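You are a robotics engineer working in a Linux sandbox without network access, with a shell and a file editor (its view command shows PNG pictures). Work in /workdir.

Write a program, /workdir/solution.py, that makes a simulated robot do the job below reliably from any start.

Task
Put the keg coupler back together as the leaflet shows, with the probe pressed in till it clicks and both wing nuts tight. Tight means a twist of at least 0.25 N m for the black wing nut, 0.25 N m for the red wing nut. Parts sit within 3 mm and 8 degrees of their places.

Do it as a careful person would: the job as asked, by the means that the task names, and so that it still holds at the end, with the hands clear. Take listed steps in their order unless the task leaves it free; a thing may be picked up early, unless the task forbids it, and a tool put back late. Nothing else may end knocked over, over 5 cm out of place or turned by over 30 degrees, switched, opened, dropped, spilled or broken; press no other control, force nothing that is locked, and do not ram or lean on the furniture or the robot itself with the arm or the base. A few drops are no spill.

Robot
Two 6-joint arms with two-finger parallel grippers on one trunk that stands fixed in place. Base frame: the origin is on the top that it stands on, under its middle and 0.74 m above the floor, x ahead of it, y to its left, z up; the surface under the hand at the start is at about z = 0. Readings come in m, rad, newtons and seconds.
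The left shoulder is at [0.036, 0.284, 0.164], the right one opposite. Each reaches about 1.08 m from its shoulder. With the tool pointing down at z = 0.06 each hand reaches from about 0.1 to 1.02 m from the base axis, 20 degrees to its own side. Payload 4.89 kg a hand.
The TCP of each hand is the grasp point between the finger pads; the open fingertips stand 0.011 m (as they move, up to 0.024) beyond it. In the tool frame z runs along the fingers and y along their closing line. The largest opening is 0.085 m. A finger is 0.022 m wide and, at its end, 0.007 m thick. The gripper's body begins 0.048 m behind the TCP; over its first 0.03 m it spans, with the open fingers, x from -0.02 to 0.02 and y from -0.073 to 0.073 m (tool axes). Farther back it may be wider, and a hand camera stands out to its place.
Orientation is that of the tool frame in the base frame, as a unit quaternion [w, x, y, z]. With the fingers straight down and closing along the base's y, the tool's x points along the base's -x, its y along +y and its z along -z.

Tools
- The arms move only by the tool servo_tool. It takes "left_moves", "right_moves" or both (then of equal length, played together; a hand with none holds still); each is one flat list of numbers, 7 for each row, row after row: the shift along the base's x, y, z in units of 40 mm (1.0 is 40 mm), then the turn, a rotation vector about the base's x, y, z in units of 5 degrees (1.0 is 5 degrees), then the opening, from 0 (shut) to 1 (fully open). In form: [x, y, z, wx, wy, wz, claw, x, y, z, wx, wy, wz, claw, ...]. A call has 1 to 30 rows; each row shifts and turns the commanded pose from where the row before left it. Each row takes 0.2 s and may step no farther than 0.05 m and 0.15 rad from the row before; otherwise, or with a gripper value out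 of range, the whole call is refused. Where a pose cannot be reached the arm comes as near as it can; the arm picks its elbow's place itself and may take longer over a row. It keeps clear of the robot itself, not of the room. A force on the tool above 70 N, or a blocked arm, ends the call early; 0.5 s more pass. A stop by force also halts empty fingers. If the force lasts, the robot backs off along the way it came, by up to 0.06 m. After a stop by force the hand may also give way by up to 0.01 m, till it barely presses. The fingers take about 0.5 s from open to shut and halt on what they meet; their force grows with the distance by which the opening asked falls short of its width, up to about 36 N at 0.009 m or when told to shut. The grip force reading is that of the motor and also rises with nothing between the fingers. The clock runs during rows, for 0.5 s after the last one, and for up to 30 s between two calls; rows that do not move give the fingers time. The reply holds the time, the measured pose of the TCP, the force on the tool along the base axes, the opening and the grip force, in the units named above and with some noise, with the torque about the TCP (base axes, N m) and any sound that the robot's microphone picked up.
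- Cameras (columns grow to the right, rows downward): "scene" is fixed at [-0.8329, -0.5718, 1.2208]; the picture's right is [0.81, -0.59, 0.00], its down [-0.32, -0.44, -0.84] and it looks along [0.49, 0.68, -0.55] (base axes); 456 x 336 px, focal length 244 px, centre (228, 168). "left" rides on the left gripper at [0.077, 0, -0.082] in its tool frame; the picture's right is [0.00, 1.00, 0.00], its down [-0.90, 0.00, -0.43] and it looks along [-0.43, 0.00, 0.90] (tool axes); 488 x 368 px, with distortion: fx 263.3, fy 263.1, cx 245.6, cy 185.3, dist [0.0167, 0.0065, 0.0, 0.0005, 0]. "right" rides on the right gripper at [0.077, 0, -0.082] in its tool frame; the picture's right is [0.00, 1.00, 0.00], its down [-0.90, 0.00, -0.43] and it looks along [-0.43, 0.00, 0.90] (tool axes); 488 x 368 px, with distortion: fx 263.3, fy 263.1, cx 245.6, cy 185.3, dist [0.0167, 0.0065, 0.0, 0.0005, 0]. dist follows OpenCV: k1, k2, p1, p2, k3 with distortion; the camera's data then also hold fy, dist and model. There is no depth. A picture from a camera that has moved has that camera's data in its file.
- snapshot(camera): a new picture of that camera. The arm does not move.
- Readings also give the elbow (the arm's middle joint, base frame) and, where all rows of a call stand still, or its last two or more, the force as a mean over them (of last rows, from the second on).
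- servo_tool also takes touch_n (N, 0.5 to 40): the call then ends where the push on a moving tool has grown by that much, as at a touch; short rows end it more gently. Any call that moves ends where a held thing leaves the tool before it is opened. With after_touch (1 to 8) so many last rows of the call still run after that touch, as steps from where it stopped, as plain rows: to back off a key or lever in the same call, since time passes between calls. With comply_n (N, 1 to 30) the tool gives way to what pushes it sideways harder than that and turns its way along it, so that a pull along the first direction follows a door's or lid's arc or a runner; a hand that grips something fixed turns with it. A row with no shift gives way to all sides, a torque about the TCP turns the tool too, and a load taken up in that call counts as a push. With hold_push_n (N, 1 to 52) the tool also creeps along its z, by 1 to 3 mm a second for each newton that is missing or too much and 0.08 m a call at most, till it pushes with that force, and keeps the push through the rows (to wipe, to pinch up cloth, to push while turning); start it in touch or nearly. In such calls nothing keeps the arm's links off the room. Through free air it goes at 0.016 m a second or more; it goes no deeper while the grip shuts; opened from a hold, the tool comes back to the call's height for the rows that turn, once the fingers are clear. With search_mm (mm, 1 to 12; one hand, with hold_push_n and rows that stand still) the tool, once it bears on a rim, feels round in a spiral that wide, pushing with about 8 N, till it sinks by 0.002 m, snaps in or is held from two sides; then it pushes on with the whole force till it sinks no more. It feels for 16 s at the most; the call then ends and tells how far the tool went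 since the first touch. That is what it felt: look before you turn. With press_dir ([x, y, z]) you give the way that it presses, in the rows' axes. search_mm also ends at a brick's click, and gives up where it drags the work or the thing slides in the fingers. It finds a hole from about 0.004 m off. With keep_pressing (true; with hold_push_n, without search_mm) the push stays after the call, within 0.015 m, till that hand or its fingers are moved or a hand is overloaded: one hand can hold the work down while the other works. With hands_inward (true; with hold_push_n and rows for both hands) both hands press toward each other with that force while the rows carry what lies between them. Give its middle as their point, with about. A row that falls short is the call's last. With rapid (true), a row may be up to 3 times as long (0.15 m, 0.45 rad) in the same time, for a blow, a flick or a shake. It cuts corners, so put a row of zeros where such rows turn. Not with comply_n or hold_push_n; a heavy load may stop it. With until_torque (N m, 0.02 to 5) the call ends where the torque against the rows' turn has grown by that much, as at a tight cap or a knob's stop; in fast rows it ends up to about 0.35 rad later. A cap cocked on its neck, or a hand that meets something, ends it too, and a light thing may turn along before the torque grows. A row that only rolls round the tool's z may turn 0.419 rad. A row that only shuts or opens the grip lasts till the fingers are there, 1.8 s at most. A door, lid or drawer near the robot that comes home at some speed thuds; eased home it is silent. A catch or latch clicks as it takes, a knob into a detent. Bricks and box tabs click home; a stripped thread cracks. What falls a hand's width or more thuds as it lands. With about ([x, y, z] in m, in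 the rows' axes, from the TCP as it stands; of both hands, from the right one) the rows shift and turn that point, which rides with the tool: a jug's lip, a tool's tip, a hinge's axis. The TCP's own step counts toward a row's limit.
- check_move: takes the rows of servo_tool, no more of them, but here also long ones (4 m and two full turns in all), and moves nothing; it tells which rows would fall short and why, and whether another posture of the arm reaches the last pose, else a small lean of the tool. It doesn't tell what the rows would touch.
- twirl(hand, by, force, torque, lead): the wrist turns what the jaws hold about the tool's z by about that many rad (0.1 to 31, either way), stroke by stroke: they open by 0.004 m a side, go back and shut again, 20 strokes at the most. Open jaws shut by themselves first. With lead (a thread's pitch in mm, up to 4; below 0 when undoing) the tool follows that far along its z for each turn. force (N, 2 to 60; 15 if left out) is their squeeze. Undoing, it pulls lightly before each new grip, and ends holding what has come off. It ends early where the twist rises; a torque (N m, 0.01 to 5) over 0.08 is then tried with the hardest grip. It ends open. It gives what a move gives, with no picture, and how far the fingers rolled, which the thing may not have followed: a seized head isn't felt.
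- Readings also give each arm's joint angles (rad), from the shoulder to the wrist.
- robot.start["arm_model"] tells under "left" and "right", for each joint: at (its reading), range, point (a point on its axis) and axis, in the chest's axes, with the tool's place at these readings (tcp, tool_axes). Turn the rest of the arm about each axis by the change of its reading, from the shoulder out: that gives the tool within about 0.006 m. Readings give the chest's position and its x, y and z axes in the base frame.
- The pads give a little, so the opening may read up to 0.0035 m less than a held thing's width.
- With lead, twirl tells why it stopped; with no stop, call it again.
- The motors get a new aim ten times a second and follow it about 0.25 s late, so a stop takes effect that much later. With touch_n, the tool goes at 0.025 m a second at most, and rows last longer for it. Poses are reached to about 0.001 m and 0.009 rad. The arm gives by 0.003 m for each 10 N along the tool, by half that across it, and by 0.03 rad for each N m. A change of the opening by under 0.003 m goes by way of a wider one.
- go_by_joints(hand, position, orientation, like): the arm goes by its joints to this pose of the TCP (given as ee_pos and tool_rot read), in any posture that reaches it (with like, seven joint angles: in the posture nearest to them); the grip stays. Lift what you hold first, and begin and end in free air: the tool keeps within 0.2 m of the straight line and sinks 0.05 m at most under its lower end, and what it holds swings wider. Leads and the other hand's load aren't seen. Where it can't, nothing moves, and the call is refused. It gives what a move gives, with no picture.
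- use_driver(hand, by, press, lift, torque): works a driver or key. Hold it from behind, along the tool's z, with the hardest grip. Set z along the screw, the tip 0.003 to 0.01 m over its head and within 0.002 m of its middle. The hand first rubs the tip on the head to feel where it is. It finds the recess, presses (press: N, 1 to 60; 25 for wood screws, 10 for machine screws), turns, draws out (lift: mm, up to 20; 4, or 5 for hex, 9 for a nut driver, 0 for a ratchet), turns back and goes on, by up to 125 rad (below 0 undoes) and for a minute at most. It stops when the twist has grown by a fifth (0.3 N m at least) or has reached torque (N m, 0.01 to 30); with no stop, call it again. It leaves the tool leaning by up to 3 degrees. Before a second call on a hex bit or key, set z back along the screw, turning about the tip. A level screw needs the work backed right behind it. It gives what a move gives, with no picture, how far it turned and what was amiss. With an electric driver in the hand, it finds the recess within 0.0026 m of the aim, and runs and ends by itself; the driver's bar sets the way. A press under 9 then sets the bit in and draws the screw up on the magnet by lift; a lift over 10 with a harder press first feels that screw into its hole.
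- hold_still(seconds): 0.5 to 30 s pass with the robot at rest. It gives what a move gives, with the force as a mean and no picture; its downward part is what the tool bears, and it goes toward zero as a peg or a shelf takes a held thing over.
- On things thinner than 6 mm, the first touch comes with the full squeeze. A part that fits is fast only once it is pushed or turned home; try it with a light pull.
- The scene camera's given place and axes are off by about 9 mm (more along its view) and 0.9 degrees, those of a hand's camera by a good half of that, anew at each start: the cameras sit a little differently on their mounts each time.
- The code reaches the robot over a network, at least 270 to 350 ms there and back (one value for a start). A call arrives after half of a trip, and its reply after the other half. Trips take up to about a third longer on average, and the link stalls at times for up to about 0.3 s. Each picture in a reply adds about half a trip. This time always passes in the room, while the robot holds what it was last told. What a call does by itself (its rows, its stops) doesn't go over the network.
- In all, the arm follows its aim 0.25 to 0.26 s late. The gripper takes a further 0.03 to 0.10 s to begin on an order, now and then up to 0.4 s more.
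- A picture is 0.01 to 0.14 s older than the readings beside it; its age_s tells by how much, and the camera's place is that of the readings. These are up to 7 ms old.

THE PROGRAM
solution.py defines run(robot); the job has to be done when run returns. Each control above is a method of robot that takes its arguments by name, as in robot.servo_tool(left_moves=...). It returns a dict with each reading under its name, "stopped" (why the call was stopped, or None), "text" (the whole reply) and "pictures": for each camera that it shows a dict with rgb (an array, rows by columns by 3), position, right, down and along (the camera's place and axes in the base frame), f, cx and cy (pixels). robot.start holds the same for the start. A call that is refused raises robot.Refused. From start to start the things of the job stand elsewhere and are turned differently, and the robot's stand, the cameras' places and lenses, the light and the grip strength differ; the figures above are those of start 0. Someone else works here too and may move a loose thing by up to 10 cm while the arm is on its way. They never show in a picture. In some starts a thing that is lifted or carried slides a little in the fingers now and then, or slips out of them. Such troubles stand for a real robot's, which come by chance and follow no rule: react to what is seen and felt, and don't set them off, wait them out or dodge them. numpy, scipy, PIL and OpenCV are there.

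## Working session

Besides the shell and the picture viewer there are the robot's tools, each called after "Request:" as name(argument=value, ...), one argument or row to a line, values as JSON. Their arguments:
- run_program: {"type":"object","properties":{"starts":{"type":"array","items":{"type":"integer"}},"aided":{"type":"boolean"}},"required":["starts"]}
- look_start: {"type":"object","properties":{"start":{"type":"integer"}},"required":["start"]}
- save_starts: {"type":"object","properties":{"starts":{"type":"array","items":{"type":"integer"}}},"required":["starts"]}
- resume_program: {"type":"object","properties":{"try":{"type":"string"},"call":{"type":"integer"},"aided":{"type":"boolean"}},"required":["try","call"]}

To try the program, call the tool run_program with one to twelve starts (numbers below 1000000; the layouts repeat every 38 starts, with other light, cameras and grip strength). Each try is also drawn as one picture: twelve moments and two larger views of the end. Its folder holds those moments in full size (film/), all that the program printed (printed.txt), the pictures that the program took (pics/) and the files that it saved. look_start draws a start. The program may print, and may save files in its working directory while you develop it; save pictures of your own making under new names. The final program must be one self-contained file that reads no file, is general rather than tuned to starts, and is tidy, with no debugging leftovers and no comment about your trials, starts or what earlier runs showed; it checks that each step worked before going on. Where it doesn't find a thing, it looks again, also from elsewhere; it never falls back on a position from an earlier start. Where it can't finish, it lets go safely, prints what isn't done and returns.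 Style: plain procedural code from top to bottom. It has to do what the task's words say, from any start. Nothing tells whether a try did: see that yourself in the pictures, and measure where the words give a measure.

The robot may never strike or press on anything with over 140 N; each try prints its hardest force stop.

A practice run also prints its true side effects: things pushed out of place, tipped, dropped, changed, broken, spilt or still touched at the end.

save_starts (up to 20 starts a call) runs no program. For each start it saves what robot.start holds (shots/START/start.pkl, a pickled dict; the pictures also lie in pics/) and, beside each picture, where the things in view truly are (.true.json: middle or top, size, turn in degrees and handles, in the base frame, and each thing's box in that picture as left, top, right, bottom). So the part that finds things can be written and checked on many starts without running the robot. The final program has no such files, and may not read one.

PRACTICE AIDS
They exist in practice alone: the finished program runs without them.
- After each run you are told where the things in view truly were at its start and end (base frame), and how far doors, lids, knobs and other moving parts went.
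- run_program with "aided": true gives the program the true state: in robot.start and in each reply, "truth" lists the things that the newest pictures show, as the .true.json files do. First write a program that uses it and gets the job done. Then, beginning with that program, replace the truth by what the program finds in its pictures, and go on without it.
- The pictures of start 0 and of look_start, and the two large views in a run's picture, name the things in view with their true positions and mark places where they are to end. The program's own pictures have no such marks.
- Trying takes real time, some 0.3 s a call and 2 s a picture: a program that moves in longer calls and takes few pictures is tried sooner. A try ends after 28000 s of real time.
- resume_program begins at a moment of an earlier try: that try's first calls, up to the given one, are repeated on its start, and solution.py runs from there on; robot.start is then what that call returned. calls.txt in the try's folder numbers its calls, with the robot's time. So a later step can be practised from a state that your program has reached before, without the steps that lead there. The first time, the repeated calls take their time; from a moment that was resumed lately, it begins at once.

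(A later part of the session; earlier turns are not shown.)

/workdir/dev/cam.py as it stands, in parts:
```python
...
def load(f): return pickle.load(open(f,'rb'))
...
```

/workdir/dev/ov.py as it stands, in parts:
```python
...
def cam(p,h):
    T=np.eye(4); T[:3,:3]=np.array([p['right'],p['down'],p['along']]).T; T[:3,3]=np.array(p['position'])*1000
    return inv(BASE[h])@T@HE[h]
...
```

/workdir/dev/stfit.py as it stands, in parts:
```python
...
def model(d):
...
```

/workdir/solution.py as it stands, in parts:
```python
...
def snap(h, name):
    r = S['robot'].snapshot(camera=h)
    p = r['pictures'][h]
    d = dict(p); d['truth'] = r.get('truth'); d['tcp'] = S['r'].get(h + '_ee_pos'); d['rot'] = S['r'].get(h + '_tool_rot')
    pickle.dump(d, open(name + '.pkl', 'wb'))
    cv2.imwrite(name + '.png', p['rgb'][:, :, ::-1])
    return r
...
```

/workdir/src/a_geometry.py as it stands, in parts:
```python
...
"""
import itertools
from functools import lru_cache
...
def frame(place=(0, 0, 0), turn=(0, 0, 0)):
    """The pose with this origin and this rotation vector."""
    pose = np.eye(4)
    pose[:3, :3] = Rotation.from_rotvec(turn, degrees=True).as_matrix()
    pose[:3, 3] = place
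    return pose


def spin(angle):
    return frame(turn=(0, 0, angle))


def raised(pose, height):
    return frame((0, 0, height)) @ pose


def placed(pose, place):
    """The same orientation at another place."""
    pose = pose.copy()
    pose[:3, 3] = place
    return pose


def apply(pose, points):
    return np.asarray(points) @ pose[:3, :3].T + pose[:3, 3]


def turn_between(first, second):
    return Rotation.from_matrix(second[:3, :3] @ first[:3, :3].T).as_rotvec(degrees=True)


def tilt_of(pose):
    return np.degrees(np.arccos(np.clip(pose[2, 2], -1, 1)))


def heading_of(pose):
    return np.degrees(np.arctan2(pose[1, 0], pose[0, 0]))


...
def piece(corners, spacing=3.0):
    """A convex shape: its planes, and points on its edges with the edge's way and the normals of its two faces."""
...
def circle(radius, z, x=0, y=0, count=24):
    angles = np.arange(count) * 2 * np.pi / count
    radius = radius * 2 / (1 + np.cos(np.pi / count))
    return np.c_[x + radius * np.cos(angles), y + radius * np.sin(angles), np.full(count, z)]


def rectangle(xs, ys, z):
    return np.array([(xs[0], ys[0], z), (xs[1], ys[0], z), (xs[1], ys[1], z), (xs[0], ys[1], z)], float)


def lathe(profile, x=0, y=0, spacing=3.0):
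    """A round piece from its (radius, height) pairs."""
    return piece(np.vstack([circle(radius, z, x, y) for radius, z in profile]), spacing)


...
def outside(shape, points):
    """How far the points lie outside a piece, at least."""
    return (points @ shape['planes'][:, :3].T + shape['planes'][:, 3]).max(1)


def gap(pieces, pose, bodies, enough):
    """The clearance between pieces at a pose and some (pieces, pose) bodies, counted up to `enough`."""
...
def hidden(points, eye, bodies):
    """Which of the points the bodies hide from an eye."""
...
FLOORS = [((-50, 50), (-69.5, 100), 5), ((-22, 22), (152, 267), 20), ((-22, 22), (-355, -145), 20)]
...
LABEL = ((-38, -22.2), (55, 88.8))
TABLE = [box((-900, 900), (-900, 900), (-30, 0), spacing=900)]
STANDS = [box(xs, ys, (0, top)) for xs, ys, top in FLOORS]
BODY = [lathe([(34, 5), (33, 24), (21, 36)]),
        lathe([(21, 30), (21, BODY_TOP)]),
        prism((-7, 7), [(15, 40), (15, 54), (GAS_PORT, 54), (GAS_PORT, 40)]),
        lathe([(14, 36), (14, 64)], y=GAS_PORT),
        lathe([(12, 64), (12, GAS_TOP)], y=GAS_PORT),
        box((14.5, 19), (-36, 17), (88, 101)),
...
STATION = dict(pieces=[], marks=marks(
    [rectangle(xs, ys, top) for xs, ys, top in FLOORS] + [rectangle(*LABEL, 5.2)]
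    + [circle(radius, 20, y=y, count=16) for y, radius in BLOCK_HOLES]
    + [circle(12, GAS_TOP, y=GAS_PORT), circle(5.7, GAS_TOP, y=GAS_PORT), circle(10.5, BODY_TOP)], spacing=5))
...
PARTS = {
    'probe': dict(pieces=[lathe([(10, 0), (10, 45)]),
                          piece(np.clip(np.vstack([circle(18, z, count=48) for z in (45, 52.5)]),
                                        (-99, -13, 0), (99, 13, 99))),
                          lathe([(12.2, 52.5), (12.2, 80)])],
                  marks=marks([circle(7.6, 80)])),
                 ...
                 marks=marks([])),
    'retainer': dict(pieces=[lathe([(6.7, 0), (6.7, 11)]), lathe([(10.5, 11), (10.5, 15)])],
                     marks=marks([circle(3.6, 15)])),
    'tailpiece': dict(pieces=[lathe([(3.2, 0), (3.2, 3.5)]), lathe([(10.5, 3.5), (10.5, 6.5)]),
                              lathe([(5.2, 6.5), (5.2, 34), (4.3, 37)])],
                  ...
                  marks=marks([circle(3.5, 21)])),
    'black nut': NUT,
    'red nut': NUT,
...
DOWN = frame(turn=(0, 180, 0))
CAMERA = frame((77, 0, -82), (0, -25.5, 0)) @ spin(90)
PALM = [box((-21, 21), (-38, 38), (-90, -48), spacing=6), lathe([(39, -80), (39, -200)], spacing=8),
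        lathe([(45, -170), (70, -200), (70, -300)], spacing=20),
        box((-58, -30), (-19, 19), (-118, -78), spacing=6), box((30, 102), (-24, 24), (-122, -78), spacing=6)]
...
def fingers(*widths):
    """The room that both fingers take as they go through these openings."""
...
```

View /workdir/v/b.png

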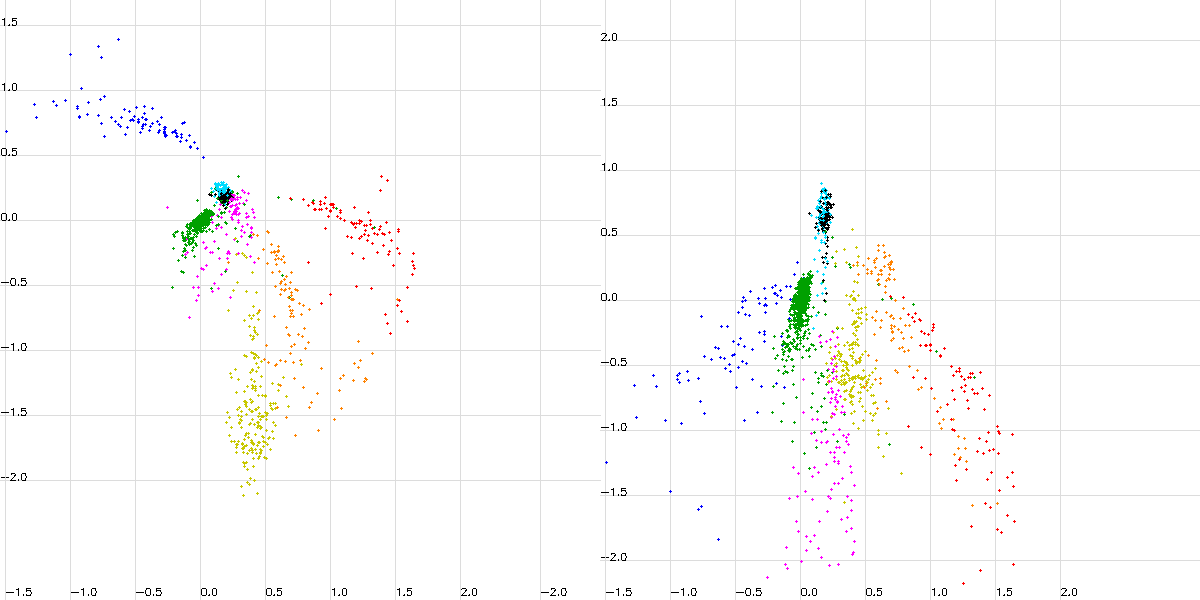

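```bash
cd /workdir; cat > src/b_vision.py <<'E'


# ---------------------------------------------------------------- what is known of the arms and the room

HANDS = ('left', 'right')
HERE = np.eye(4)
OPEN = 85.0

# For each hand: the coupler's pose in its readings (base), its camera's error (mount), its commanded pose (aim),
# its commanded opening, what it holds (load), the table's colour in its camera and its latest readings.
arms = {}
# Bodies that stay where they are, by name.
fixtures = {}
# The parts as last seen, each with kind, pose and whether it is fitted.
parts = []


class Mishap(Exception):
    """A step did not go as it should."""


def body_of(part):
    return PARTS[part['kind']]['pieces'], part['pose']


def middle_of(kind, pose):
    top = max(shape['corners'][:, 2].max() for shape in PARTS[kind]['pieces'])
    return apply(pose, (0, 0, top / 2))


def obstacles(but=None):
    return list(fixtures.values()) + [body_of(part) for part in parts if part is not but]


def screens(but=None):
    """The bodies that may hide a part."""
    return [(STANDS + BODY, HERE), (TABLE, HERE)] + [body_of(part) for part in parts if part['fitted'] and part is not but]


def floor_under(points):
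    height = np.zeros(len(points))
    for xs, ys, top in FLOORS:
        height[(points[:, 0] > xs[0]) & (points[:, 0] < xs[1]) & (points[:, 1] > ys[0]) & (points[:, 1] < ys[1])] = top
    return height


def dropped(kind, pose):
    """The pose moved up or down till the part bears on the table, the plate or a block."""
    points = apply(pose, np.vstack([shape['corners'] for shape in PARTS[kind]['pieces']]))
    return raised(pose, (floor_under(points) - points[:, 2]).max())


# ---------------------------------------------------------------- pictures

# Colours, from logarithms of a pixel's ratios to the table's colour: hue and chroma lie round neutral grey.
COLOURS = {
    'retainer': dict(hue=(100, 155), chroma=(0.3, 9)),
    'red nut': dict(hue=(-40, 15), chroma=(0.45, 9)),
    'valve': dict(hue=(-71, -41), chroma=(0.38, 9)),
    'tailpiece': dict(hue=(-97, -70), chroma=(0.42, 9)),
    'black nut': dict(warmth=(-0.07, 0.3), chroma=(-9, 0.8), light=(-9, -0.1)),
    'probe': dict(chroma=(-9, 0.17)),
    'ball': dict(chroma=(-9, 0.17), light=(0.2, 9)),
    'block': dict(warmth=(-9, -0.15), blueness=(-0.05, 0.3)),
    'paper': dict(warmth=(-0.05, 0.2), blueness=(-0.35, 0.05), light=(0.25, 9)),
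}
SOFTNESS = dict(hue=8, chroma=0.1, warmth=0.08, blueness=0.08, light=0.2)


def take_picture(robot, hand):
    reply = robot.snapshot(camera=hand)
    note(reply)
    picture = reply['pictures'][hand]
    lens = placed(HERE, 1000 * np.array(picture['position']))
    lens[:3, :3] = np.array([picture['right'], picture['down'], picture['along']]).T
    return dict(hand=hand, rgb=picture['rgb'].astype(np.float32), lens=lens, tool=arms[hand]['reading'],
                width=round(arms[hand]['width']), focal=(picture['f'], picture.get('fy', picture['f'])),
                centre=(picture['cx'], picture['cy']), dist=picture.get('dist', np.zeros(5)))


def camera_of(shot):
    arm = arms[shot['hand']]
    return inv(arm['base']) @ shot['lens'] @ arm['mount']


def tool_of(shot):
    return inv(arms[shot['hand']]['base']) @ shot['tool']


def project(shot, points, camera=None):
    local = apply(inv(camera_of(shot) if camera is None else camera), np.atleast_2d(points))
    a, b = (local[:, :2] / np.maximum(local[:, 2:], 5)).T
    k1, k2, p1, p2, k3 = shot['dist']
    r2 = np.minimum(a * a + b * b, 2)
    scale = 1 + r2 * (k1 + r2 * (k2 + r2 * k3))
    bent = np.c_[a * scale + 2 * p1 * a * b + p2 * (r2 + 2 * a * a), b * scale + p1 * (r2 + 2 * b * b) + 2 * p2 * a * b]
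    return bent * shot['focal'] + shot['centre']


def sample(image, pixels, way=cv2.INTER_LINEAR):
    """The image's values at a grid of pixels; zero beyond its border."""
    return cv2.remap(image, pixels.astype(np.float32), None, way)


def cover(shot, bodies):
    """The pixels that these bodies cover."""
    mask = np.zeros(shot['rgb'].shape[:2], np.uint8)
    for pieces, pose in bodies:
        for shape in pieces:
            corners = np.clip(project(shot, apply(pose, shape['corners'])), -4000, 4000)
            cv2.fillConvexPoly(mask, cv2.convexHull(np.round(corners * 8).astype(np.int32)), 1, shift=3)
    return mask


def likeness(shot, colour):
    """How well each pixel has this colour, from 0 to 1."""
    if colour not in shot:
        ratio = np.log((cv2.GaussianBlur(shot['rgb'], (0, 0), 0.6) + 8) / (arms[shot['hand']]['table'] + 8))
        light = ratio[..., 1]
        warmth, blueness = ratio[..., 0] - light - 0.18, ratio[..., 2] - light - 0.22
        traits = dict(light=light, warmth=warmth, blueness=blueness, chroma=np.hypot(warmth, blueness),
                      hue=np.degrees(np.arctan2(blueness, warmth)))
        shares = [np.minimum(traits[name] - low, high - traits[name]) / SOFTNESS[name] + 0.5
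                  for name, (low, high) in COLOURS[colour].items()]
        shot[colour] = np.clip(np.min(shares, axis=0), 0, 1).astype(np.float32)
    return shot[colour]


def lines_of(shot):
    """For each pixel the way across an edge there, as a vector at twice its angle, of length up to 1."""
    if 'lines' not in shot:
        image = cv2.GaussianBlur(shot['rgb'], (0, 0), 0.7)
        across, down = (cv2.Sobel(image, cv2.CV_32F, *order, scale=1 / 8) for order in ((1, 0), (0, 1)))
        doubled = np.dstack([(across ** 2 - down ** 2).sum(2), 2 * (across * down).sum(2)])
        power = norm(doubled, axis=2) + 1e-6
        ridge = np.maximum(np.sqrt(power) - cv2.GaussianBlur(np.sqrt(power), (0, 0), 1.5), 0)
        shot['lines'] = doubled * (ridge / (ridge + 1.5) / power)[..., None]
    return shot['lines']


def floor_grid(middle, reach, step):
    xs, ys = (np.arange(-r, r + step / 2, step) + m for m, r in zip(middle, reach))
    return np.dstack([*np.meshgrid(xs, ys, indexing='ij'), np.zeros((len(xs), len(ys)))])


def mosaic(shots, colour, grid, bodies=()):
    """How well the points of a grid show a colour, over the pictures in which fingers and bodies don't cover them."""
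    total, weight = 0, 0.3
    for shot in shots:
        pixels = project(shot, grid.reshape(-1, 3)).reshape(*grid.shape[:2], 2)
        mask = cover(shot, [(fingers(shot['width']), tool_of(shot)), *bodies])
        seen = sample(1 - cv2.dilate(mask, np.ones((3, 3))).astype(np.float32), pixels)
        total, weight = total + seen * sample(likeness(shot, colour), pixels), weight + seen
    return total / weight


# ---------------------------------------------------------------- fitting a model to pictures

def edge_points(model, pose, shot, bodies, camera=None):
    """The model's edge points that a picture shows: in the model's frame, as pixels, and the normals there."""
    camera = camera_of(shot) if camera is None else camera
    eye = apply(inv(pose), camera[:3, 3])
    rows = [model['marks']]
    for shape in model['pieces']:
        point, _, one, two = shape['edges'].transpose(1, 0, 2)
        facing = [((eye - point) * normal).sum(1) > 0 for normal in (one, two)]
        rows.append(shape['edges'][(facing[0] != facing[1]) | (facing[0] & ((one * two).sum(1) < 0.6)), :2])
    points, ways = np.vstack(rows).transpose(1, 0, 2)
    rays = (points - eye) / norm(points - eye, axis=1, keepdims=True)
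    pixels = project(shot, apply(pose, points), camera)
    keep = (abs((rays * ways).sum(1)) < 0.93) & (pixels > 4).all(1) & (pixels < np.array(shot['rgb'].shape[1::-1]) - 5).all(1)
    keep[keep] = ~hidden(apply(pose, points[keep]), camera[:3, 3],
                         [(model['pieces'], pose), (fingers(shot['width']), tool_of(shot)), *bodies])
    along = project(shot, apply(pose, points + 0.1 * ways), camera)[keep] - pixels[keep]
    return points[keep], pixels[keep], along[:, ::-1] * (-1, 1) / norm(along, axis=1, keepdims=True)


def find_edges(shot, pixels, normals, reach):
    """How far along each normal the likeliest edge lies, and how much it counts."""
    steps = np.arange(-reach - 1, reach + 1.01, 0.5)
    lines = pixels[:, None] + steps[:, None] * normals[:, None]
    sideways = normals[:, None, ::-1] * (-1, 1)
    profile = sum(sample(shot['rgb'], lines + shift * sideways, cv2.INTER_CUBIC) for shift in (-0.7, 0, 0.7)) / 3
    slope = norm(profile[:, 2:] - profile[:, :-2], axis=2)
    before, inner, after = slope[:, :-2], slope[:, 1:-1], slope[:, 2:]
    peaks = np.sqrt(inner) * (inner >= before) * (inner >= after) * np.exp(-0.7 * (steps[2:-2] / reach) ** 2)
    best = np.arange(len(peaks)), peaks.argmax(1)
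    fine = (before - after)[best] / np.minimum(2 * (before + after - 2 * inner)[best], -1e-6)
    return steps[2:-2][best[1]] + np.clip(fine, -0.5, 0.5) / 2, np.clip((peaks[best] - 1.3) / 2.5, 0, 1)


def refine(model, shots, poses_at, spreads, reaches, bodies):
    """The numbers x for which the (model, camera) poses that poses_at(x, shot) gives fit the pictures' edges best.

    Each number is expected within its spread of zero; the edges are sought within each of the reaches in turn."""
    x = np.zeros(len(spreads))
    prior = 1 / np.square(spreads)
    for reach in reaches:
        slopes, offsets, weights = [np.zeros((0, len(x)))], [[]], [[]]
        for shot in shots:
            pose, camera = poses_at(x, shot)
            points, pixels, normals = edge_points(model, pose, shot, bodies, camera)
            if len(points) > 5:
                nudged = [poses_at(x + 0.01 * unit, shot) for unit in np.eye(len(x))]
                slopes.append(np.array([((project(shot, apply(pose, points), camera) - pixels) * normals).sum(1) / 0.01
                                        for pose, camera in nudged]).T)
                offset, weight = find_edges(shot, pixels, normals, reach)
                offsets.append(offset)
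                weights.append(weight)
        slopes, offsets, weights = map(np.concatenate, (slopes, offsets, weights))
        step = np.zeros(len(x))
        for scale in np.geomspace(reach, max(reach / 5, 0.35), 6):
            trust = weights / (1 + ((offsets - slopes @ step) / scale) ** 2)
            step = np.linalg.solve(slopes.T * trust @ slopes + np.diag(prior), slopes.T * trust @ offsets - prior * x)
        x = x + step
    return x


def agreement(model, pose, shots, bodies, colour=None, shifts=np.zeros((1, 3))):
    """How well the pictures bear out the model's edges and colour at this pose, for each of some shifts of it."""
    total, weight = np.zeros(len(shifts)), 10
    for shot in shots:
        _, pixels, normals = edge_points(model, pose, shot, bodies)
        if len(pixels) > 5:
            slides = (project(shot, pose[:3, 3] + shifts) - project(shot, pose[:3, 3]))[:, None]
            doubled = np.c_[normals[:, 0] ** 2 - normals[:, 1] ** 2, 2 * normals.prod(1)]
            score = (sample(lines_of(shot), pixels + slides) * doubled).sum(2).mean(1)
            if colour:
                sides = np.vstack([pixels + 2 * normals, pixels - 2 * normals])
                within = sample(cover(shot, [(model['pieces'], pose)]), sides[None], cv2.INTER_NEAREST)[0] > 0
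                signs = np.where(within, 1 / max(within.sum(), 1), -1 / max((~within).sum(), 1))
                score = (score + sample(likeness(shot, colour), sides + slides) @ signs) / 2
            total, weight = total + score * len(pixels), weight + len(pixels)
    return total / weight


def settle(kind, pose, shots, bodies, spreads, reaches=(3, 2, 1.5), axes=HERE):
    """The part's pose, fitted by shifts and turns about its middle along these axes, and how well it then agrees."""
    pivot = placed(axes, middle_of(kind, pose))

    def pose_at(x):
        return pivot @ frame(x[:3], x[3:]) @ inv(pivot) @ pose

    cameras = {id(shot): camera_of(shot) for shot in shots}
    pose = pose_at(refine(PARTS[kind], shots, lambda x, shot: (pose_at(x), cameras[id(shot)]), spreads, reaches, bodies))
    return pose, agreement(PARTS[kind], pose, shots, bodies, kind)[0]


# ---------------------------------------------------------------- finding the coupler, the leaflet and the parts

# The ways in which each part can rest: its tilt, and its turn about its own axis.
RESTS = {
    'probe': [(0, 0), (180, 0), (90, 90), (84, 0), (100, 0)],
    'ball': [(0, 0)],
    'retainer': [(0, 0), (180, 0), (71, 0)],
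    'tailpiece': [(0, 0), (26, 0), (101, 0)],
    'valve': [(0, 0), (180, 0), (68, 0)],
    'black nut': [(0, 0), (180, 0), (90, 60), (90, 120)],
    'red nut': [(0, 0), (180, 0), (90, 60), (90, 120)],
}
ROUND = ('ball', 'retainer', 'tailpiece', 'valve')
# The heights at which each part's colour shows best from above, and the radius of that patch.
PATCHES = {'probe': ((78, 14), 11), 'ball': ((6,), 5), 'retainer': ((11,), 9), 'tailpiece': ((9,), 9),
           'valve': ((15,), 9), 'black nut': ((14,), 15), 'red nut': ((14,), 15)}
SEEN = 0.3


def find_station(shots):
    """The coupler's rough pose in the robot's base frame, from the two blocks beside it."""
    step = 4
    grid = floor_grid((280, 0), (500, 700), step) + (0, 0, 20)
    blue = mosaic(shots, 'block', grid)
    around = floor_grid((0, 0), (380, 380), step).reshape(-1, 3)
    side = round(len(around) ** 0.5)
    best = (-1, None)
    for angle in range(-180, 180, 2):
        blocks = (floor_under(apply(spin(-angle), around)) > 10).reshape(side, side).astype(np.float32)
        pattern = (blocks - cv2.GaussianBlur(blocks, (0, 0), 4)) / blocks.sum()
        _, score, _, (column, row) = cv2.minMaxLoc(cv2.matchTemplate(blue, pattern, cv2.TM_CCORR))
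        if score > best[0]:
            best = (score, placed(spin(angle), grid[row + side // 2, column + side // 2] * (1, 1, 0)))
    if best[0] < 0.1:
        raise Mishap('the coupler is not in sight')
    return best[1]


def calibrate(hand, shots, reaches):
    """Fit the coupler's pose in this arm's readings, and the error of its camera's mount, to the pictures."""
    arm = arms[hand]
    base, mount = arm['base'], arm['mount']

    def moved(x):
        return base @ frame(x[:3], (0, 0, x[3])), mount @ frame(x[4:7], x[7:])

    def poses_at(x, shot):
        new_base, new_mount = moved(x)
        return HERE, inv(new_base) @ shot['lens'] @ new_mount

    spreads = (6, 6, 0.5, 2, 3, 3, 6, 0.4, 0.4, 0.4)
    arm['base'], arm['mount'] = moved(refine(STATION, shots, poses_at, spreads, reaches, screens()))
    return min(agreement(STATION, HERE, [shot], screens())[0] for shot in shots)


def find_leaflet(shots):
    """The standing leaflet as a body, from the line in which its near page meets the table."""
    step = 3
    grid = floor_grid((250, 0), (170, 480), step)
    paper = mosaic(shots, 'paper', grid, [(BODY, HERE)]) > 0.5
    paper = cv2.morphologyEx(paper.astype(np.uint8), cv2.MORPH_CLOSE, np.ones((3, 3)))
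    _, labels, stats, _ = cv2.connectedComponentsWithStats(cv2.morphologyEx(paper, cv2.MORPH_OPEN, np.ones((3, 3))))
    if len(stats) < 2 or stats[1:, cv2.CC_STAT_AREA].max() < 500:
        raise Mishap('the leaflet is not in sight')
    paper = labels == 1 + stats[1:, cv2.CC_STAT_AREA].argmax()
    columns = np.flatnonzero(paper.any(0))
    foot = grid[paper.argmax(0)[columns], columns]
    lines = []
    for angle in np.arange(-30, 30, 0.5):
        local = apply(spin(-angle), foot)
        for front in np.unique(np.round(local[:, 0] / step) * step):
            lines.append((np.sum(abs(local[:, 0] - front) < step), angle, front))
    _, angle, front = max(lines)
    local = apply(spin(-angle), foot)
    ends = local[abs(local[:, 0] - front) < 2 * step, 1]
    middle, half = (ends.min() + ends.max()) / 2, 215 + max(0, 420 - np.ptp(ends)) / 2
    tent = piece([(x, y, z) for x, z in ((-4, 0), (92, 268), (104, 268), (200, 0)) for y in (-half, half)], spacing=6)
    return [tent], spin(angle) @ frame((front, middle, 0))


def sightings(kind, shots, middle, reach):
    """The places in this area that show the part's colour, the clearest first."""
    step = 2.5
    grid = floor_grid(middle, reach, step)
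    floor = floor_under(grid.reshape(-1, 3)).reshape(grid.shape[:2])
    heights, radius = PATCHES[kind]
    label = [piece(np.vstack([rectangle(*LABEL, z) for z in (5, 5.5)]), spacing=50)] if kind == 'red nut' else []
    bodies = [(BODY + label, HERE)] + [body_of(part) for part in parts if part['fitted']]
    free = outside(fixtures['leaflet'][0][0], apply(inv(fixtures['leaflet'][1]), grid.reshape(-1, 3) + (0, 0, 9))) > 5
    found = []
    for height in heights:
        grid[..., 2] = floor + height
        shown = mosaic(shots, kind, grid, bodies)
        patch = cv2.GaussianBlur(shown, (0, 0), 0.6 * radius / step) - cv2.GaussianBlur(shown, (0, 0), 1.8 * radius / step)
        peaks = (patch == cv2.dilate(patch, np.ones((11, 11)))) & (patch > 0.07) & free.reshape(patch.shape)
        found += list(zip(patch[peaks], grid[peaks]))
    return [place for _, place in sorted(found, key=lambda row: -row[0])]


def level(kind, pose):
    """The same pose of a round part, turned about its axis so that its y lies level."""
    if kind not in ROUND:
        return pose
    heading = np.degrees(np.arctan2(pose[1, 2], pose[0, 2])) if 1 < tilt_of(pose) < 179 else 0
    return placed(spin(heading) @ frame(turn=(0, tilt_of(pose), 0)), pose[:3, 3])


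def centred(kind, pose, place):
    return frame(place - middle_of(kind, pose)) @ pose


def identify(kind, place, shots):
    """How a part of this kind would best lie near this place, and how well the pictures bear that out."""
    shots = sorted(shots, key=lambda shot: -len(edge_points(PARTS[kind], frame(place), shot, screens())[0])
                   / norm(camera_of(shot)[:3, 3] - place))[:3]
    shifts = floor_grid((0, 0), (12, 12), 1.5).reshape(-1, 3)
    results = []
    for tilt, roll in RESTS[kind]:
        headings = range(0, 360, 20) if tilt % 180 else [0] if kind in ROUND else range(0, 180, 15)
        tries = []
        for heading in headings:
            pose = dropped(kind, centred(kind, spin(heading) @ frame(turn=(0, tilt, 0)) @ spin(roll), place))
            scores = agreement(PARTS[kind], pose, shots, screens(), kind, shifts)
            tries.append((scores.max(), dropped(kind, frame(shifts[scores.argmax()]) @ pose)))
        for _, pose in sorted(tries, key=lambda row: -row[0])[:2]:
            lean = 6 if tilt else 0.01
            pose, score = settle(kind, pose, shots, screens(), (4, 4, 1, lean, lean, 0.01 if kind == 'ball' else 10))
            results.append((score * (0.9 if tilt else 1), level(kind, pose)))
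    return max(results, key=lambda row: row[0])


def find_parts(shots, wanted, middle, reach, dismissed=()):
    """The loose parts in this area, of the wanted kinds and no more of each than are wanted."""
    candidates = []
    for kind in dict.fromkeys(wanted):
        places = [place for place in sightings(kind, shots, middle, reach)
                  if all(other != kind or norm((place - spot)[:2]) > 15 for other, spot in dismissed)]
        for place in places[:wanted.count(kind) + 3]:
            candidates.append((*identify(kind, place, shots), kind))
            if sum(row[0] > 1.5 * SEEN and row[2] == kind for row in candidates) > wanted.count(kind):
                break
    found = []
    for score, pose, kind in sorted(candidates, key=lambda row: -row[0]):
        if (score > SEEN / 2 and sum(part['kind'] == kind for part in found) < wanted.count(kind)
                and gap(PARTS[kind]['pieces'], pose, [body_of(part) for part in found], 0) > -3):
            found.append(dict(kind=kind, pose=pose, score=score, fitted=False))
    return found
E
cat > src/c_motion.py <<'E'


# ---------------------------------------------------------------- moving

def note(reply):
    """Keep the readings of a reply."""
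    for hand in HANDS:
        w, x, y, z = reply[hand + '_tool_rot']
        reading = frame(1000 * np.array(reply[hand + '_ee_pos']), Rotation.from_quat((x, y, z, w)).as_rotvec(degrees=True))
        arms[hand].update(reading=reading, width=1000 * reply[hand + '_width'],
                          force=np.array(reply[hand + '_wrist_force']), twist=reply[hand + '_ft_torque'][2])


def tool_pose(hand):
    return inv(arms[hand]['base']) @ arms[hand]['reading']


def aim_of(hand):
    return inv(arms[hand]['base']) @ arms[hand]['aim']


def pointing(yaw, pitch=0):
    return spin(yaw) @ frame(turn=(0, pitch, 0)) @ DOWN


def numbers_of(pose):
    """A tool's pose as its place, its swing away from straight down and its yaw."""
    turn = Rotation.from_matrix((pose @ DOWN)[:3, :3])
    _, _, z, w = turn.as_quat(canonical=True)
    yaw = 2 * np.degrees(np.arctan2(z, w))
    swing = (turn * Rotation.from_rotvec((0, 0, -yaw), degrees=True)).as_rotvec(degrees=True)
    return np.r_[pose[:3, 3], swing[:2], yaw]


def between(first, second, shares):
    """Poses on the way between two; the yaw never goes round the back, where the wrist has its stop."""
    start, end = numbers_of(first), numbers_of(second)
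    rows = [start + share * (end - start) for share in shares]
    return [frame(row[:3], (*row[3:5], 0)) @ pointing(row[5]) for row in rows]


def steps_for(first, second, length, angle):
    change = numbers_of(second) - numbers_of(first)
    return int(np.ceil(max(norm(change[:3]) / length, norm(change[3:]) / angle, 1)))


def evenly(first, second, length, angle):
    count = steps_for(first, second, length, angle)
    return between(first, second, np.arange(1, count + 1) / count)


def rows_of(hand, poses):
    """The flat list of rows that takes the hand from its aim through these poses."""
    arm = arms[hand]
    poses = [arm['aim']] + [arm['base'] @ pose for pose in poses]
    return [float(value) for first, second in zip(poses, poses[1:])
            for value in (*(second - first)[:3, 3] / 40, *turn_between(first, second) / 5, arm['opening'] / OPEN)]


def servo(robot, hand, poses, **options):
    """Play a row for each pose and two still ones, and keep track of where the hand is then told to be."""
    arm = arms[hand]
    start, goal = arm['aim'], arm['base'] @ poses[-1]
    rows = rows_of(hand, poses + poses[-1:] * 2)
    text = ''
    for first in range(0, len(rows), 210):
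        reply = robot.servo_tool(**{hand + '_moves': rows[first:first + 210]}, **options)
        text += reply['text']
        if reply['stopped']:
            break
    note(reply)
    way = (goal - start)[:3, 3]
    if reply['stopped'] and 'touch_n' in options and norm(way) > 0.1:
        arm['aim'] = placed(goal, start[:3, 3] + way * (way @ (arm['reading'] - start)[:3, 3]) / (way @ way))
    elif reply['stopped'] or 'hold_push_n' in options or norm((goal - arm['reading'])[:3, 3]) > 12:
        arm['aim'] = arm['reading']
    elif norm(arm['force']) < 2.5 and norm(way) > 3:
        arm['aim'] = between(goal, arm['reading'], [0.25])[0]
    else:
        arm['aim'] = goal
    return dict(stopped=reply['stopped'], text=text)


def glide(robot, hand, goal, pace=40):
    """Go straight to a pose through free air, easing in and out."""
    for _ in range(2):
        count = steps_for(aim_of(hand), goal, pace / 1.6, 5) + 1
        shares = (1 - np.cos(np.pi * np.arange(1, count + 1) / count)) / 2
        stopped = servo(robot, hand, between(aim_of(hand), goal, shares))['stopped']
        if stopped:
            raise Mishap(f'the {hand} hand stopped: {stopped}')
        if steps_for(tool_pose(hand), goal, 4, 2) == 1:
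            return
    raise Mishap(f'the {hand} hand fell short')


def feel(robot, hand, goal, force, step=2):
    """Go slowly to a pose, or till the hand meets this force."""
    return servo(robot, hand, evenly(aim_of(hand), goal, step, 2), touch_n=force)


def set_opening(robot, hand, opening):
    arms[hand]['opening'] = float(np.clip(opening, 0, OPEN))
    servo(robot, hand, [aim_of(hand)])


def clearance(hand, poses, bodies, enough, widths=None, load=None):
    """The least gap between the hand, with what it holds, and the bodies, over these poses."""
    pieces = fingers(*(widths or (round(arms[hand]['width']),))) + PALM
    for pose in poses:
        enough = gap(pieces, pose, bodies, enough)
        if load:
            enough = gap(PARTS[load['kind']]['pieces'], pose @ load['pose'], bodies, enough)
        if enough < 0:
            break
    return enough


def route(hand, start, goal, widths=None, load=None):
    """Up, across and down to the goal, as low as clears all things and any loose thing that may have been moved."""
    bodies = obstacles() + [(TABLE, frame((0, 0, 85)))]
    for lift in range(0, 300, 25):
        height = max(start[2, 3], goal[2, 3]) + lift
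        over = [raised(pose, height - pose[2, 3]) for pose in (start, goal)]
        if clearance(hand, [over[0]] + evenly(*over, 25, 12), bodies, 18, widths, load) >= 18:
            return over + [goal]
    raise Mishap(f'no way is free for the {hand} hand')


def in_reach(robot, hand, stops):
    """Whether the arm can go through these poses from where it is."""
    legs = list(zip([aim_of(hand)] + stops, stops))
    counts = np.array([steps_for(*leg, 60, 20) for leg in legs])
    counts = np.minimum(counts, 1 + counts * (30 - len(legs)) // counts.sum())
    poses = [pose for leg, count in zip(legs, counts) for pose in between(*leg, np.arange(1, count + 1) / count)]
    try:
        return 'every row is in reach' in robot.check_move(**{hand + '_moves': rows_of(hand, poses)})['text']
    except robot.Refused:
        return False


def travel(robot, hand, goal):
    for stop in route(hand, aim_of(hand), goal, load=arms[hand]['load']):
        if steps_for(aim_of(hand), stop, 0.2, 0.2) > 1:
            glide(robot, hand, stop)


def rest_pose(hand):
    return inv(arms[hand]['base']) @ placed(DOWN, (300, 440 if hand == 'left' else -440, 330))


def call_on(robot, hand):
    """Give this hand the room: the other one goes to its side."""
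    other = HANDS[hand == 'left']
    if norm((aim_of(other) - rest_pose(other))[:3, 3]) > 20:
        travel(robot, other, rest_pose(other))


def best_first(options, extra_cost):
    """Yield (cost, option) pairs' options, cheapest first, working out extra costs only as needed; None rules one out."""
    heap = [(cost, number, False, option) for number, (cost, option) in enumerate(options)]
    heapq.heapify(heap)
    while heap:
        cost, number, final, option = heapq.heappop(heap)
        if final:
            yield option
        elif (extra := extra_cost(option)) is not None:
            heapq.heappush(heap, (cost + extra, number, True, option))


# ---------------------------------------------------------------- looking

STRAIGHT_DOWN = 25.5


def view_pose(target, yaw, pitch, distance):
    """The tool's pose at which its camera looks at the target from this far."""
    camera = pointing(yaw, pitch) @ CAMERA
    return placed(camera, np.array(target) - distance * camera[:3, 2]) @ inv(CAMERA)


def look_at(robot, hand, target, yaw, pitch, distance, earlier=(), but=None):
    """A picture of the target, from a free pose near the one asked that sees it and differs from earlier ones."""
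    target = np.array(target, float)
    around = target + np.vstack([circle(8, 4, count=6), (0, 0, 0)])
    bodies = obstacles() + [(TABLE, frame((0, 0, 85)))]

    def extra_cost(pose):
        camera = pose @ CAMERA
        if (any(camera[:3, 2] @ camera_of(shot)[:3, 2] > 0.94 for shot in earlier)
                or clearance(hand, [pose, raised(pose, 50)], bodies, 18, (OPEN,)) < 18):
            return None
        return 10 * hidden(around, camera[:3, 3], obstacles(but)).mean()

    options = [(abs(new_yaw - yaw) / 60 + abs(new_pitch - pitch) / 20 + farther / 40,
                view_pose(target, new_yaw, new_pitch, distance + farther))
               for new_yaw in {yaw, *range(-150, 151, 30)} for new_pitch in {pitch, -15, 0, STRAIGHT_DOWN, 45}
               for farther in (0, 25, 50, 100, 150)]
    for pose in itertools.islice(best_first(options, extra_cost), 40):
        if in_reach(robot, hand, route(hand, aim_of(hand), pose, (OPEN,))):
            arms[hand]['opening'] = OPEN
            travel(robot, hand, pose)
            return take_picture(robot, hand)
    raise Mishap(f'the {hand} hand has no view of the place')


def overview(robot, xs=(250,)):
    """Pictures of the whole table from high above, with both hands."""
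    shots = []
    for hand, side in zip(HANDS, (1, -1)):
        call_on(robot, hand)
        arms[hand]['opening'] = OPEN
        for x, y in itertools.product(xs, (300, 80)):
            pose = inv(arms[hand]['base']) @ view_pose((x, side * y, 0), 0, STRAIGHT_DOWN, 430)
            if in_reach(robot, hand, route(hand, aim_of(hand), pose)):
                travel(robot, hand, pose)
                shots.append(take_picture(robot, hand))
    return shots


def get_bearings(robot):
    """Find the coupler and the leaflet and calibrate both cameras; gives the pictures taken."""
    for hand in HANDS:
        glide(robot, hand, raised(aim_of(hand), max(0, 400 - aim_of(hand)[2, 3])))
    shots = overview(robot)
    for hand in HANDS:
        pixels = np.vstack([shot['rgb'][20:230, 60:-60].reshape(-1, 3) for shot in shots if shot['hand'] == hand])
        arms[hand]['table'] = np.median(pixels, axis=0)
    station = find_station(shots)
    for hand in HANDS:
        arms[hand]['base'] = station
        calibrate(hand, [shot for shot in shots if shot['hand'] == hand], (8, 6, 4, 3, 2, 2))
    fixtures.update(station=(STANDS + BODY, HERE), leaflet=find_leaflet(shots),
                    post=([lathe([(48, 0), (48, 500)], spacing=10)], inv(station)))
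    for hand, side in (('right', -1), ('left', 1)):
        call_on(robot, hand)
        for y, yaw, pitch, distance in ((-50, 0, STRAIGHT_DOWN, 300), (-30, 30 * side, 0, 280), (-80, 75 * side, 25, 260),
                                        (0, 0, 0, 230), (60, -45 * side, -5, 260), (60, -90 * side, 20, 260)):
            shots.append(look_at(robot, hand, (0, y, 20), yaw, pitch, distance))
            fit = calibrate(hand, [shot for shot in shots if shot['hand'] == hand], (8, 5, 3, 2))
        fit = calibrate(hand, [shot for shot in shots if shot['hand'] == hand], (2, 1.5, 1.5))
        print(hand, fit)
    return shots
E
sed -i 's/^import itertools/import heapq\nimport itertools/' src/a_geometry.py
cat > dev/hook.py <<'E'


# ---- development hook
import pickle as _pk, time as _tm
_take = take_picture
_state = dict(n=0, t0=_tm.time())
def take_picture(robot, hand):
    shot = _take(robot, hand)
    shot['n'] = _state['n']; shot['truth'] = _state.get('truth'); _state['n'] += 1
    import inspect
    shot['by'] = [f.function for f in inspect.stack()[1:4]]
    _pk.dump(dict(shot, rgb=shot['rgb'].astype('u1'), arms=arms, parts=parts, leaflet=fixtures.get('leaflet')), open('s%03d.pkl' % shot['n'], 'wb'))
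    return shot
_note = note
def note(reply):
    _note(reply)
    if reply.get('truth'): _state['truth'] = reply['truth']
    _state['clock'] = reply['clock']; _state['reply'] = reply
E
cat > dev/x1.py <<'E'

NAMES = {'check ball': 'ball', 'ball retainer': 'retainer', 'brass tailpiece': 'tailpiece', 'gas check valve': 'valve', 'black wing nut': 'black nut', 'red wing nut': 'red nut', 'coupler probe': 'probe'}
def run(robot):
    for hand in HANDS:
        arms[hand] = dict(base=HERE, mount=HERE, opening=OPEN, load=None)
    note(robot.start)
    for hand in HANDS:
        arms[hand]['aim'] = arms[hand]['reading']
    fixtures['table'] = (TABLE, HERE)
    shots = get_bearings(robot)
    print('cal', _state['clock'], round(_tm.time() - _state['t0']))
    T = {}
    for s in shots:
        for t in s['truth']:
            if t['name'] in NAMES: T[t['name'], t['centre'][0] // .03, t['centre'][1] // .03] = t
    for t in sorted(T.values(), key=lambda t: -t['centre'][1]):
        hand = 'left' if t['centre'][1] > 0 else 'right'
        call_on(robot, hand)
        c = apply(inv(arms[hand]['base']), np.array(t['centre']) * 1000)
        try:
            a = look_at(robot, hand, c, 0, STRAIGHT_DOWN, 220)
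            look_at(robot, hand, c, 0, -15, 200, [a])
        except Mishap as e: print(t['name'], e)
    print('end', _state['clock'], round(_tm.time() - _state['t0']))
E
cat src/a_geometry.py src/b_vision.py src/c_motion.py dev/hook.py dev/x1.py > solution.py
cat > dev/t6.py <<'E'
import pickle, glob, time
exec(open('src/a_geometry.py').read()); exec(open('src/b_vision.py').read()); exec(open('src/c_motion.py').read())
def old(f,h):
    p=pickle.load(open(f,'rb')); lens=placed(HERE,1000*np.array(p['position'])); lens[:3,:3]=np.array([p['right'],p['down'],p['along']]).T
    q=p['rot']; tool=frame(1000*np.array(p['tcp']),Rotation.from_quat([*q[1:],q[0]]).as_rotvec(degrees=True))
    return dict(hand=h,rgb=p['rgb'].astype('f'),lens=lens,tool=tool,width=85,focal=(p['f'],p['fy']),centre=(p['cx'],p['cy']),dist=p['dist'])
for s in range(20):
    t=time.time()
    for h in HANDS: arms[h]=dict(base=HERE,mount=HERE)
    d=glob.glob(f'runs/00[45]_start{s}')[0]
    shots=[old(f'{d}/ov{k}.pkl',HANDS[k//2]) for k in range(4)]
    for hand in HANDS:
        arms[hand]['table']=np.median(np.vstack([shot['rgb'][20:230, 60:-60].reshape(-1, 3) for shot in shots if shot['hand'] == hand]),axis=0)
    st=find_station(shots); out=[st[:2,3],heading_of(st).round()]
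    for h in HANDS:
        arms[h]['base']=st; f=calibrate(h,[x for x in shots if x['hand']==h],(8,6,4,3,2,2)); out+=[arms[h]['base'][:3,3].round(1),heading_of(arms[h]['base']).round(1),f.round(2)]
    L=find_leaflet(shots); c=apply(arms['left']['base']@L[1],(96.5,0,0))
    import json; tr=[x for x in json.load(open(d+'/things.json')) if x['name']=='leaflet'][0]
    print(s,*out,'leaf',(c[:2]-np.array(tr['centre'][:2])*1000).round(),(heading_of(L[1])-90-tr['yaw']).round(1),L[0][0]['corners'][:,1].max().round(),round(time.time()-t,1))
E
python3 dev/t6.py
```

```text
0 [320.  44.] 0.0 [311.8  46.   -0. ] 0.1 0.6 [3.179e+02 4.290e+01 1.000e-01] -0.2 0.65 leaf [ -3. -58.] -0.5 280.0 1.2
1 [312. -12.] 0.0 [ 3.171e+02 -1.090e+01 -1.000e-01] -0.0 0.59 [311.3 -12.8  -0. ] -0.0 0.66 leaf [  7. -58.] -0.5 272.0 1.1
2 [308. -64.] 0.0 [ 3.155e+02 -6.090e+01 -1.000e-01] 0.1 0.53 [ 3.113e+02 -6.550e+01 -1.000e-01] 0.1 0.64 leaf [ 3. 73.] 1.0 351.0 1.2
3 [308. -12.] 0.0 [311.7 -12.1  -0. ] -0.1 0.61 [ 3.078e+02 -1.030e+01 -1.000e-01] -0.0 0.62 leaf [ -3. -38.] 0.0 250.0 1.5
4 [264.  92.] 0.0 [ 2.658e+02  9.090e+01 -1.000e-01] 0.1 0.72 [261.5  88.7  -0. ] 0.1 0.58 leaf [3. 2.] -0.5 216.0 1.5
5 [320.  -8.] 0.0 [ 3.169e+02 -7.800e+00  1.000e-01] 0.0 0.57 [318.1 -12.6   0. ] 0.0 0.61 leaf [ -4. -68.] 0.0 286.0 1.3
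6 [260.  40.] 0.0 [262.3  39.8  -0. ] 0.2 0.6 [260.6  43.7   0. ] -0.0 0.68 leaf [-0.  1.] -0.5 215.0 1.7
7 [312.  32.] 0.0 [3.168e+02 3.550e+01 1.000e-01] 0.0 0.68 [ 3.134e+02  3.950e+01 -1.000e-01] 0.2 0.63 leaf [  2. -60.] -0.5 272.0 1.2
8 [260. -12.] 0.0 [ 2.614e+02 -6.600e+00 -1.000e-01] -0.1 0.62 [259.7 -11.   -0. ] 0.0 0.68 leaf [0. 3.] 0.0 215.0 1.2
9 [220.  40.] 0.0 [ 2.17e+02  3.78e+01 -1.00e-01] 0.1 0.69 [217.1  44.    0. ] -0.1 0.72 leaf [4. 1.] 0.0 215.0 1.2
10 [312. -12.] 0.0 [317.1  -9.7  -0. ] 0.0 0.59 [311.9 -10.4   0. ] 0.1 0.62 leaf [  1. -57.] -1.0 273.0 1.1
11 [260.  96.] 0.0 [263.1  95.5  -0. ] -0.0 0.72 [ 2.602e+02  9.800e+01 -1.000e-01] 0.0 0.31 leaf [3. 2.] -0.5 215.0 1.1
12 [212.  40.] 0.0 [ 2.143e+02  4.000e+01 -1.000e-01] -0.0 0.71 [215.3  39.1   0. ] -0.1 0.69 leaf [2. 5.] 0.0 215.0 1.1
13 [312. -60.] 0.0 [ 3.17e+02 -5.79e+01 -1.00e-01] -0.1 0.51 [313.7 -60.8   0. ] -0.0 0.64 leaf [6. 0.] 0.0 217.0 1.1
14 [312.  44.] 0.0 [313.3  44.3  -0. ] -0.1 0.62 [315.8  37.9  -0. ] 0.0 0.65 leaf [  1. -29.] 0.5 249.0 1.1
15 [316. -64.] 0.0 [316.3 -65.2  -0. ] 0.0 0.57 [315.1 -62.5  -0. ] 0.1 0.64 leaf [  4. -61.] -0.5 270.0 1.1
16 [308.  92.] 0.0 [308.6  88.9  -0. ] 0.1 0.65 [309.3  92.2   0. ] 0.1 0.58 leaf [ -2. -64.] 1.5 281.0 1.1
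17 [308. -60.] 0.0 [ 3.139e+02 -5.940e+01 -1.000e-01] 0.2 0.52 [311.1 -60.9  -0. ] -0.0 0.64 leaf [  8. -50.] 0.0 267.0 1.1
18 [320.  40.] 0.0 [317.7  37.9   0. ] 0.2 0.62 [ 3.219e+02  3.800e+01 -1.000e-01] 0.0 0.62 leaf [ 15. -53.] 0.0 271.0 1.1
19 [268.  92.] 0.0 [2.661e+02 9.260e+01 1.000e-01] 0.2 0.68 [265.2  93.    0. ] 0.0 0.7 leaf [5. 7.] 0.5 216.0 1.1
```

Request:
run_program(
  starts=[6,8],
  aided=true,
)

```text
start 6: the program crashed; ended at 18 s after 8 calls; force stops 0; side effects: none; picture: runs/016_start6/film.png
truly, at the start (base frame, m): black wing nut middle [0.176, 0.039, 0.012], turned 135.0 degrees; red wing nut middle [0.108, -0.059, 0.012], turned -180.0 degrees; leaflet middle [0.508, 0.134, 0.133], turned -97.0 degrees; spirit level middle [0.8, 0.05, 0.046], turned 90.0 degrees
truly, at the end (base frame, m): check ball middle [0.247, -0.141, 0.026], turned -144.0 degrees; ball retainer middle [0.342, -0.012, 0.008], turned -93.0 degrees; gas check valve middle [0.116, 0.17, 0.011], turned -156.0 degrees; brass tailpiece middle [0.248, 0.34, 0.018], turned -99.0 degrees; coupler probe middle [0.315, -0.153, 0.04], turned 45.0 degrees; black wing nut middle [0.176, 0.039, 0.012], turned 135.0 degrees; red wing nut middle [0.108, -0.059, 0.012], turned -180.0 degrees; leaflet middle [0.508, 0.134, 0.133], turned -97.0 degrees
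Traceback (most recent call last):
  File "solution.py", line 892, in run
    shots = get_bearings(robot)
  File "solution.py", line 846, in get_bearings
    shots = overview(robot)
  File "solution.py", line 838, in overview
    shots.append(take_picture(robot, hand))
                 ~~~~~~~~~~~~^^^^^^^^^^^^^
  File "solution.py", line 872, in take_picture
    shot = _take(robot, hand)
  File "solution.py", line 298, in take_picture
    note(reply)
    ~~~~^^^^^^^
  File "solution.py", line 880, in note
    _note(reply)
    ~~~~~^^^^^^^
  File "solution.py", line 629, in note
    w, x, y, z = reply[hand + '_tool_rot']
                 ~~~~~^^^^^^^^^^^^^^^^^^^^
KeyError: 'left_tool_rot'

start 8: the program crashed; ended at 17 s after 8 calls; force stops 0; side effects: none; picture: runs/016_start8/film.png
truly, at the start (base frame, m): leaflet middle [0.517, 0.101, 0.133], turned -93.0 degrees; spirit level middle [0.8, 0.0, 0.046], turned 90.0 degrees
truly, at the end (base frame, m): check ball middle [0.234, -0.283, 0.006], turned -135.0 degrees; brass tailpiece middle [0.344, -0.213, 0.018], turned -8.0 degrees; gas check valve middle [0.151, 0.181, 0.011], turned -131.0 degrees; brass tailpiece middle [0.32, 0.22, 0.008], turned 76.0 degrees; coupler probe middle [0.154, -0.01, 0.04], turned -155.0 degrees; black wing nut middle [0.349, -0.131, 0.012], turned 120.0 degrees; red wing nut middle [0.339, 0.001, 0.012], turned -12.0 degrees; leaflet middle [0.517, 0.101, 0.133], turned -93.0 degrees
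Traceback (most recent call last):
  File "solution.py", line 892, in run
    shots = get_bearings(robot)
  File "solution.py", line 846, in get_bearings
    shots = overview(robot)
  File "solution.py", line 838, in overview
    shots.append(take_picture(robot, hand))
                 ~~~~~~~~~~~~^^^^^^^^^^^^^
  File "solution.py", line 872, in take_picture
    shot = _take(robot, hand)
  File "solution.py", line 298, in take_picture
    note(reply)
    ~~~~^^^^^^^
  File "solution.py", line 880, in note
    _note(reply)
    ~~~~~^^^^^^^
  File "solution.py", line 629, in note
    w, x, y, z = reply[hand + '_tool_rot']
                 ~~~~~^^^^^^^^^^^^^^^^^^^^
KeyError: 'left_tool_rot'
```

```bash
cd /workdir; python3 - <<'E'
s=open('src/b_vision.py').read()
s=s.replace("""    reply = robot.snapshot(camera=hand)
    note(reply)
    picture = reply['pictures'][hand]
""","""    picture = robot.snapshot(camera=hand)['pictures'][hand]
""")
open('src/b_vision.py','w').write(s)
s=open('dev/hook.py').read()
s=s.replace("""    shot = _take(robot, hand)
""","""    class R:
        def snapshot(self, camera):
            r = robot.snapshot(camera=camera); _state['truth'] = r.get('truth'); return r
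    shot = _take(R(), hand)
""")
open('dev/hook.py','w').write(s)
E
cat src/a_geometry.py src/b_vision.py src/c_motion.py dev/hook.py dev/x1.py > solution.py
sed -n '1,6p' dev/t6.py > dev/t7.py; cat >> dev/t7.py <<'E'
for s in range(0,20,3):
    d=glob.glob(f'runs/00[45]_start{s}')[0]
    for k in (0,3):
        x=old(f'{d}/ov{k}.pkl','left'); C=inv(x['tool'])@x['lens']; print(s,C[:3,3].round(1),turn_between(CAMERA,C).round(1),np.round(x['focal']),np.round(x['centre']),np.round(x['dist'],3))
E
python3 dev/t7.py
```

```text
0 [ 76.8  -0.7 -81.1] [-0.   0.3 -0.1] [263. 263.] [246. 185.] [0.017 0.006 0.    0.    0.   ]
0 [ 76.1  -0.8 -81.8] [ 0.1  0.  -0. ] [263. 263.] [246. 185.] [0.017 0.006 0.    0.    0.   ]
3 [ 75.8  -1.  -81.5] [0.  0.5 0. ] [263. 263.] [246. 185.] [0.017 0.006 0.    0.    0.   ]
3 [ 75.8   1.2 -81.5] [ 0.5  0.1 -0.1] [263. 263.] [246. 185.] [0.017 0.006 0.    0.    0.   ]
6 [ 75.9   1.1 -81.5] [ 0.3  0.3 -0. ] [263. 263.] [246. 185.] [0.017 0.006 0.    0.    0.   ]
6 [ 76.9   1.8 -81. ] [ 0.5 -0.1 -0. ] [263. 263.] [246. 185.] [0.017 0.006 0.    0.    0.   ]
9 [ 77.5   0.6 -80.6] [-0.   0.3 -0.1] [263. 263.] [246. 185.] [0.017 0.006 0.    0.    0.   ]
9 [ 77.8  -0.6 -80.7] [ 0.2 -0.1 -0. ] [263. 263.] [246. 185.] [0.017 0.006 0.    0.    0.   ]
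12 [ 76.4   1.1 -81.4] [ 0.2  0.2 -0. ] [263. 263.] [246. 185.] [0.017 0.006 0.    0.    0.   ]
12 [ 77.5  -0.6 -80.9] [ 0.1 -0.   0. ] [263. 263.] [246. 185.] [0.017 0.006 0.    0.    0.   ]
15 [ 76.2   0.2 -81.5] [-0.   0.1  0. ] [263. 263.] [246. 185.] [0.017 0.006 0.    0.    0.   ]
15 [ 77.1   1.2 -81.2] [ 0.4 -0.1  0.1] [263. 263.] [246. 185.] [0.017 0.006 0.    0.    0.   ]
18 [ 75.1  -0.5 -81.9] [-0.6  0.3  0.3] [263. 263.] [246. 185.] [0.017 0.006 0.    0.    0.   ]
18 [ 76.6   1.8 -81.6] [ 0.3 -0.1 -0.1] [263. 263.] [246. 185.] [0.017 0.006 0.    0.    0.   ]
```

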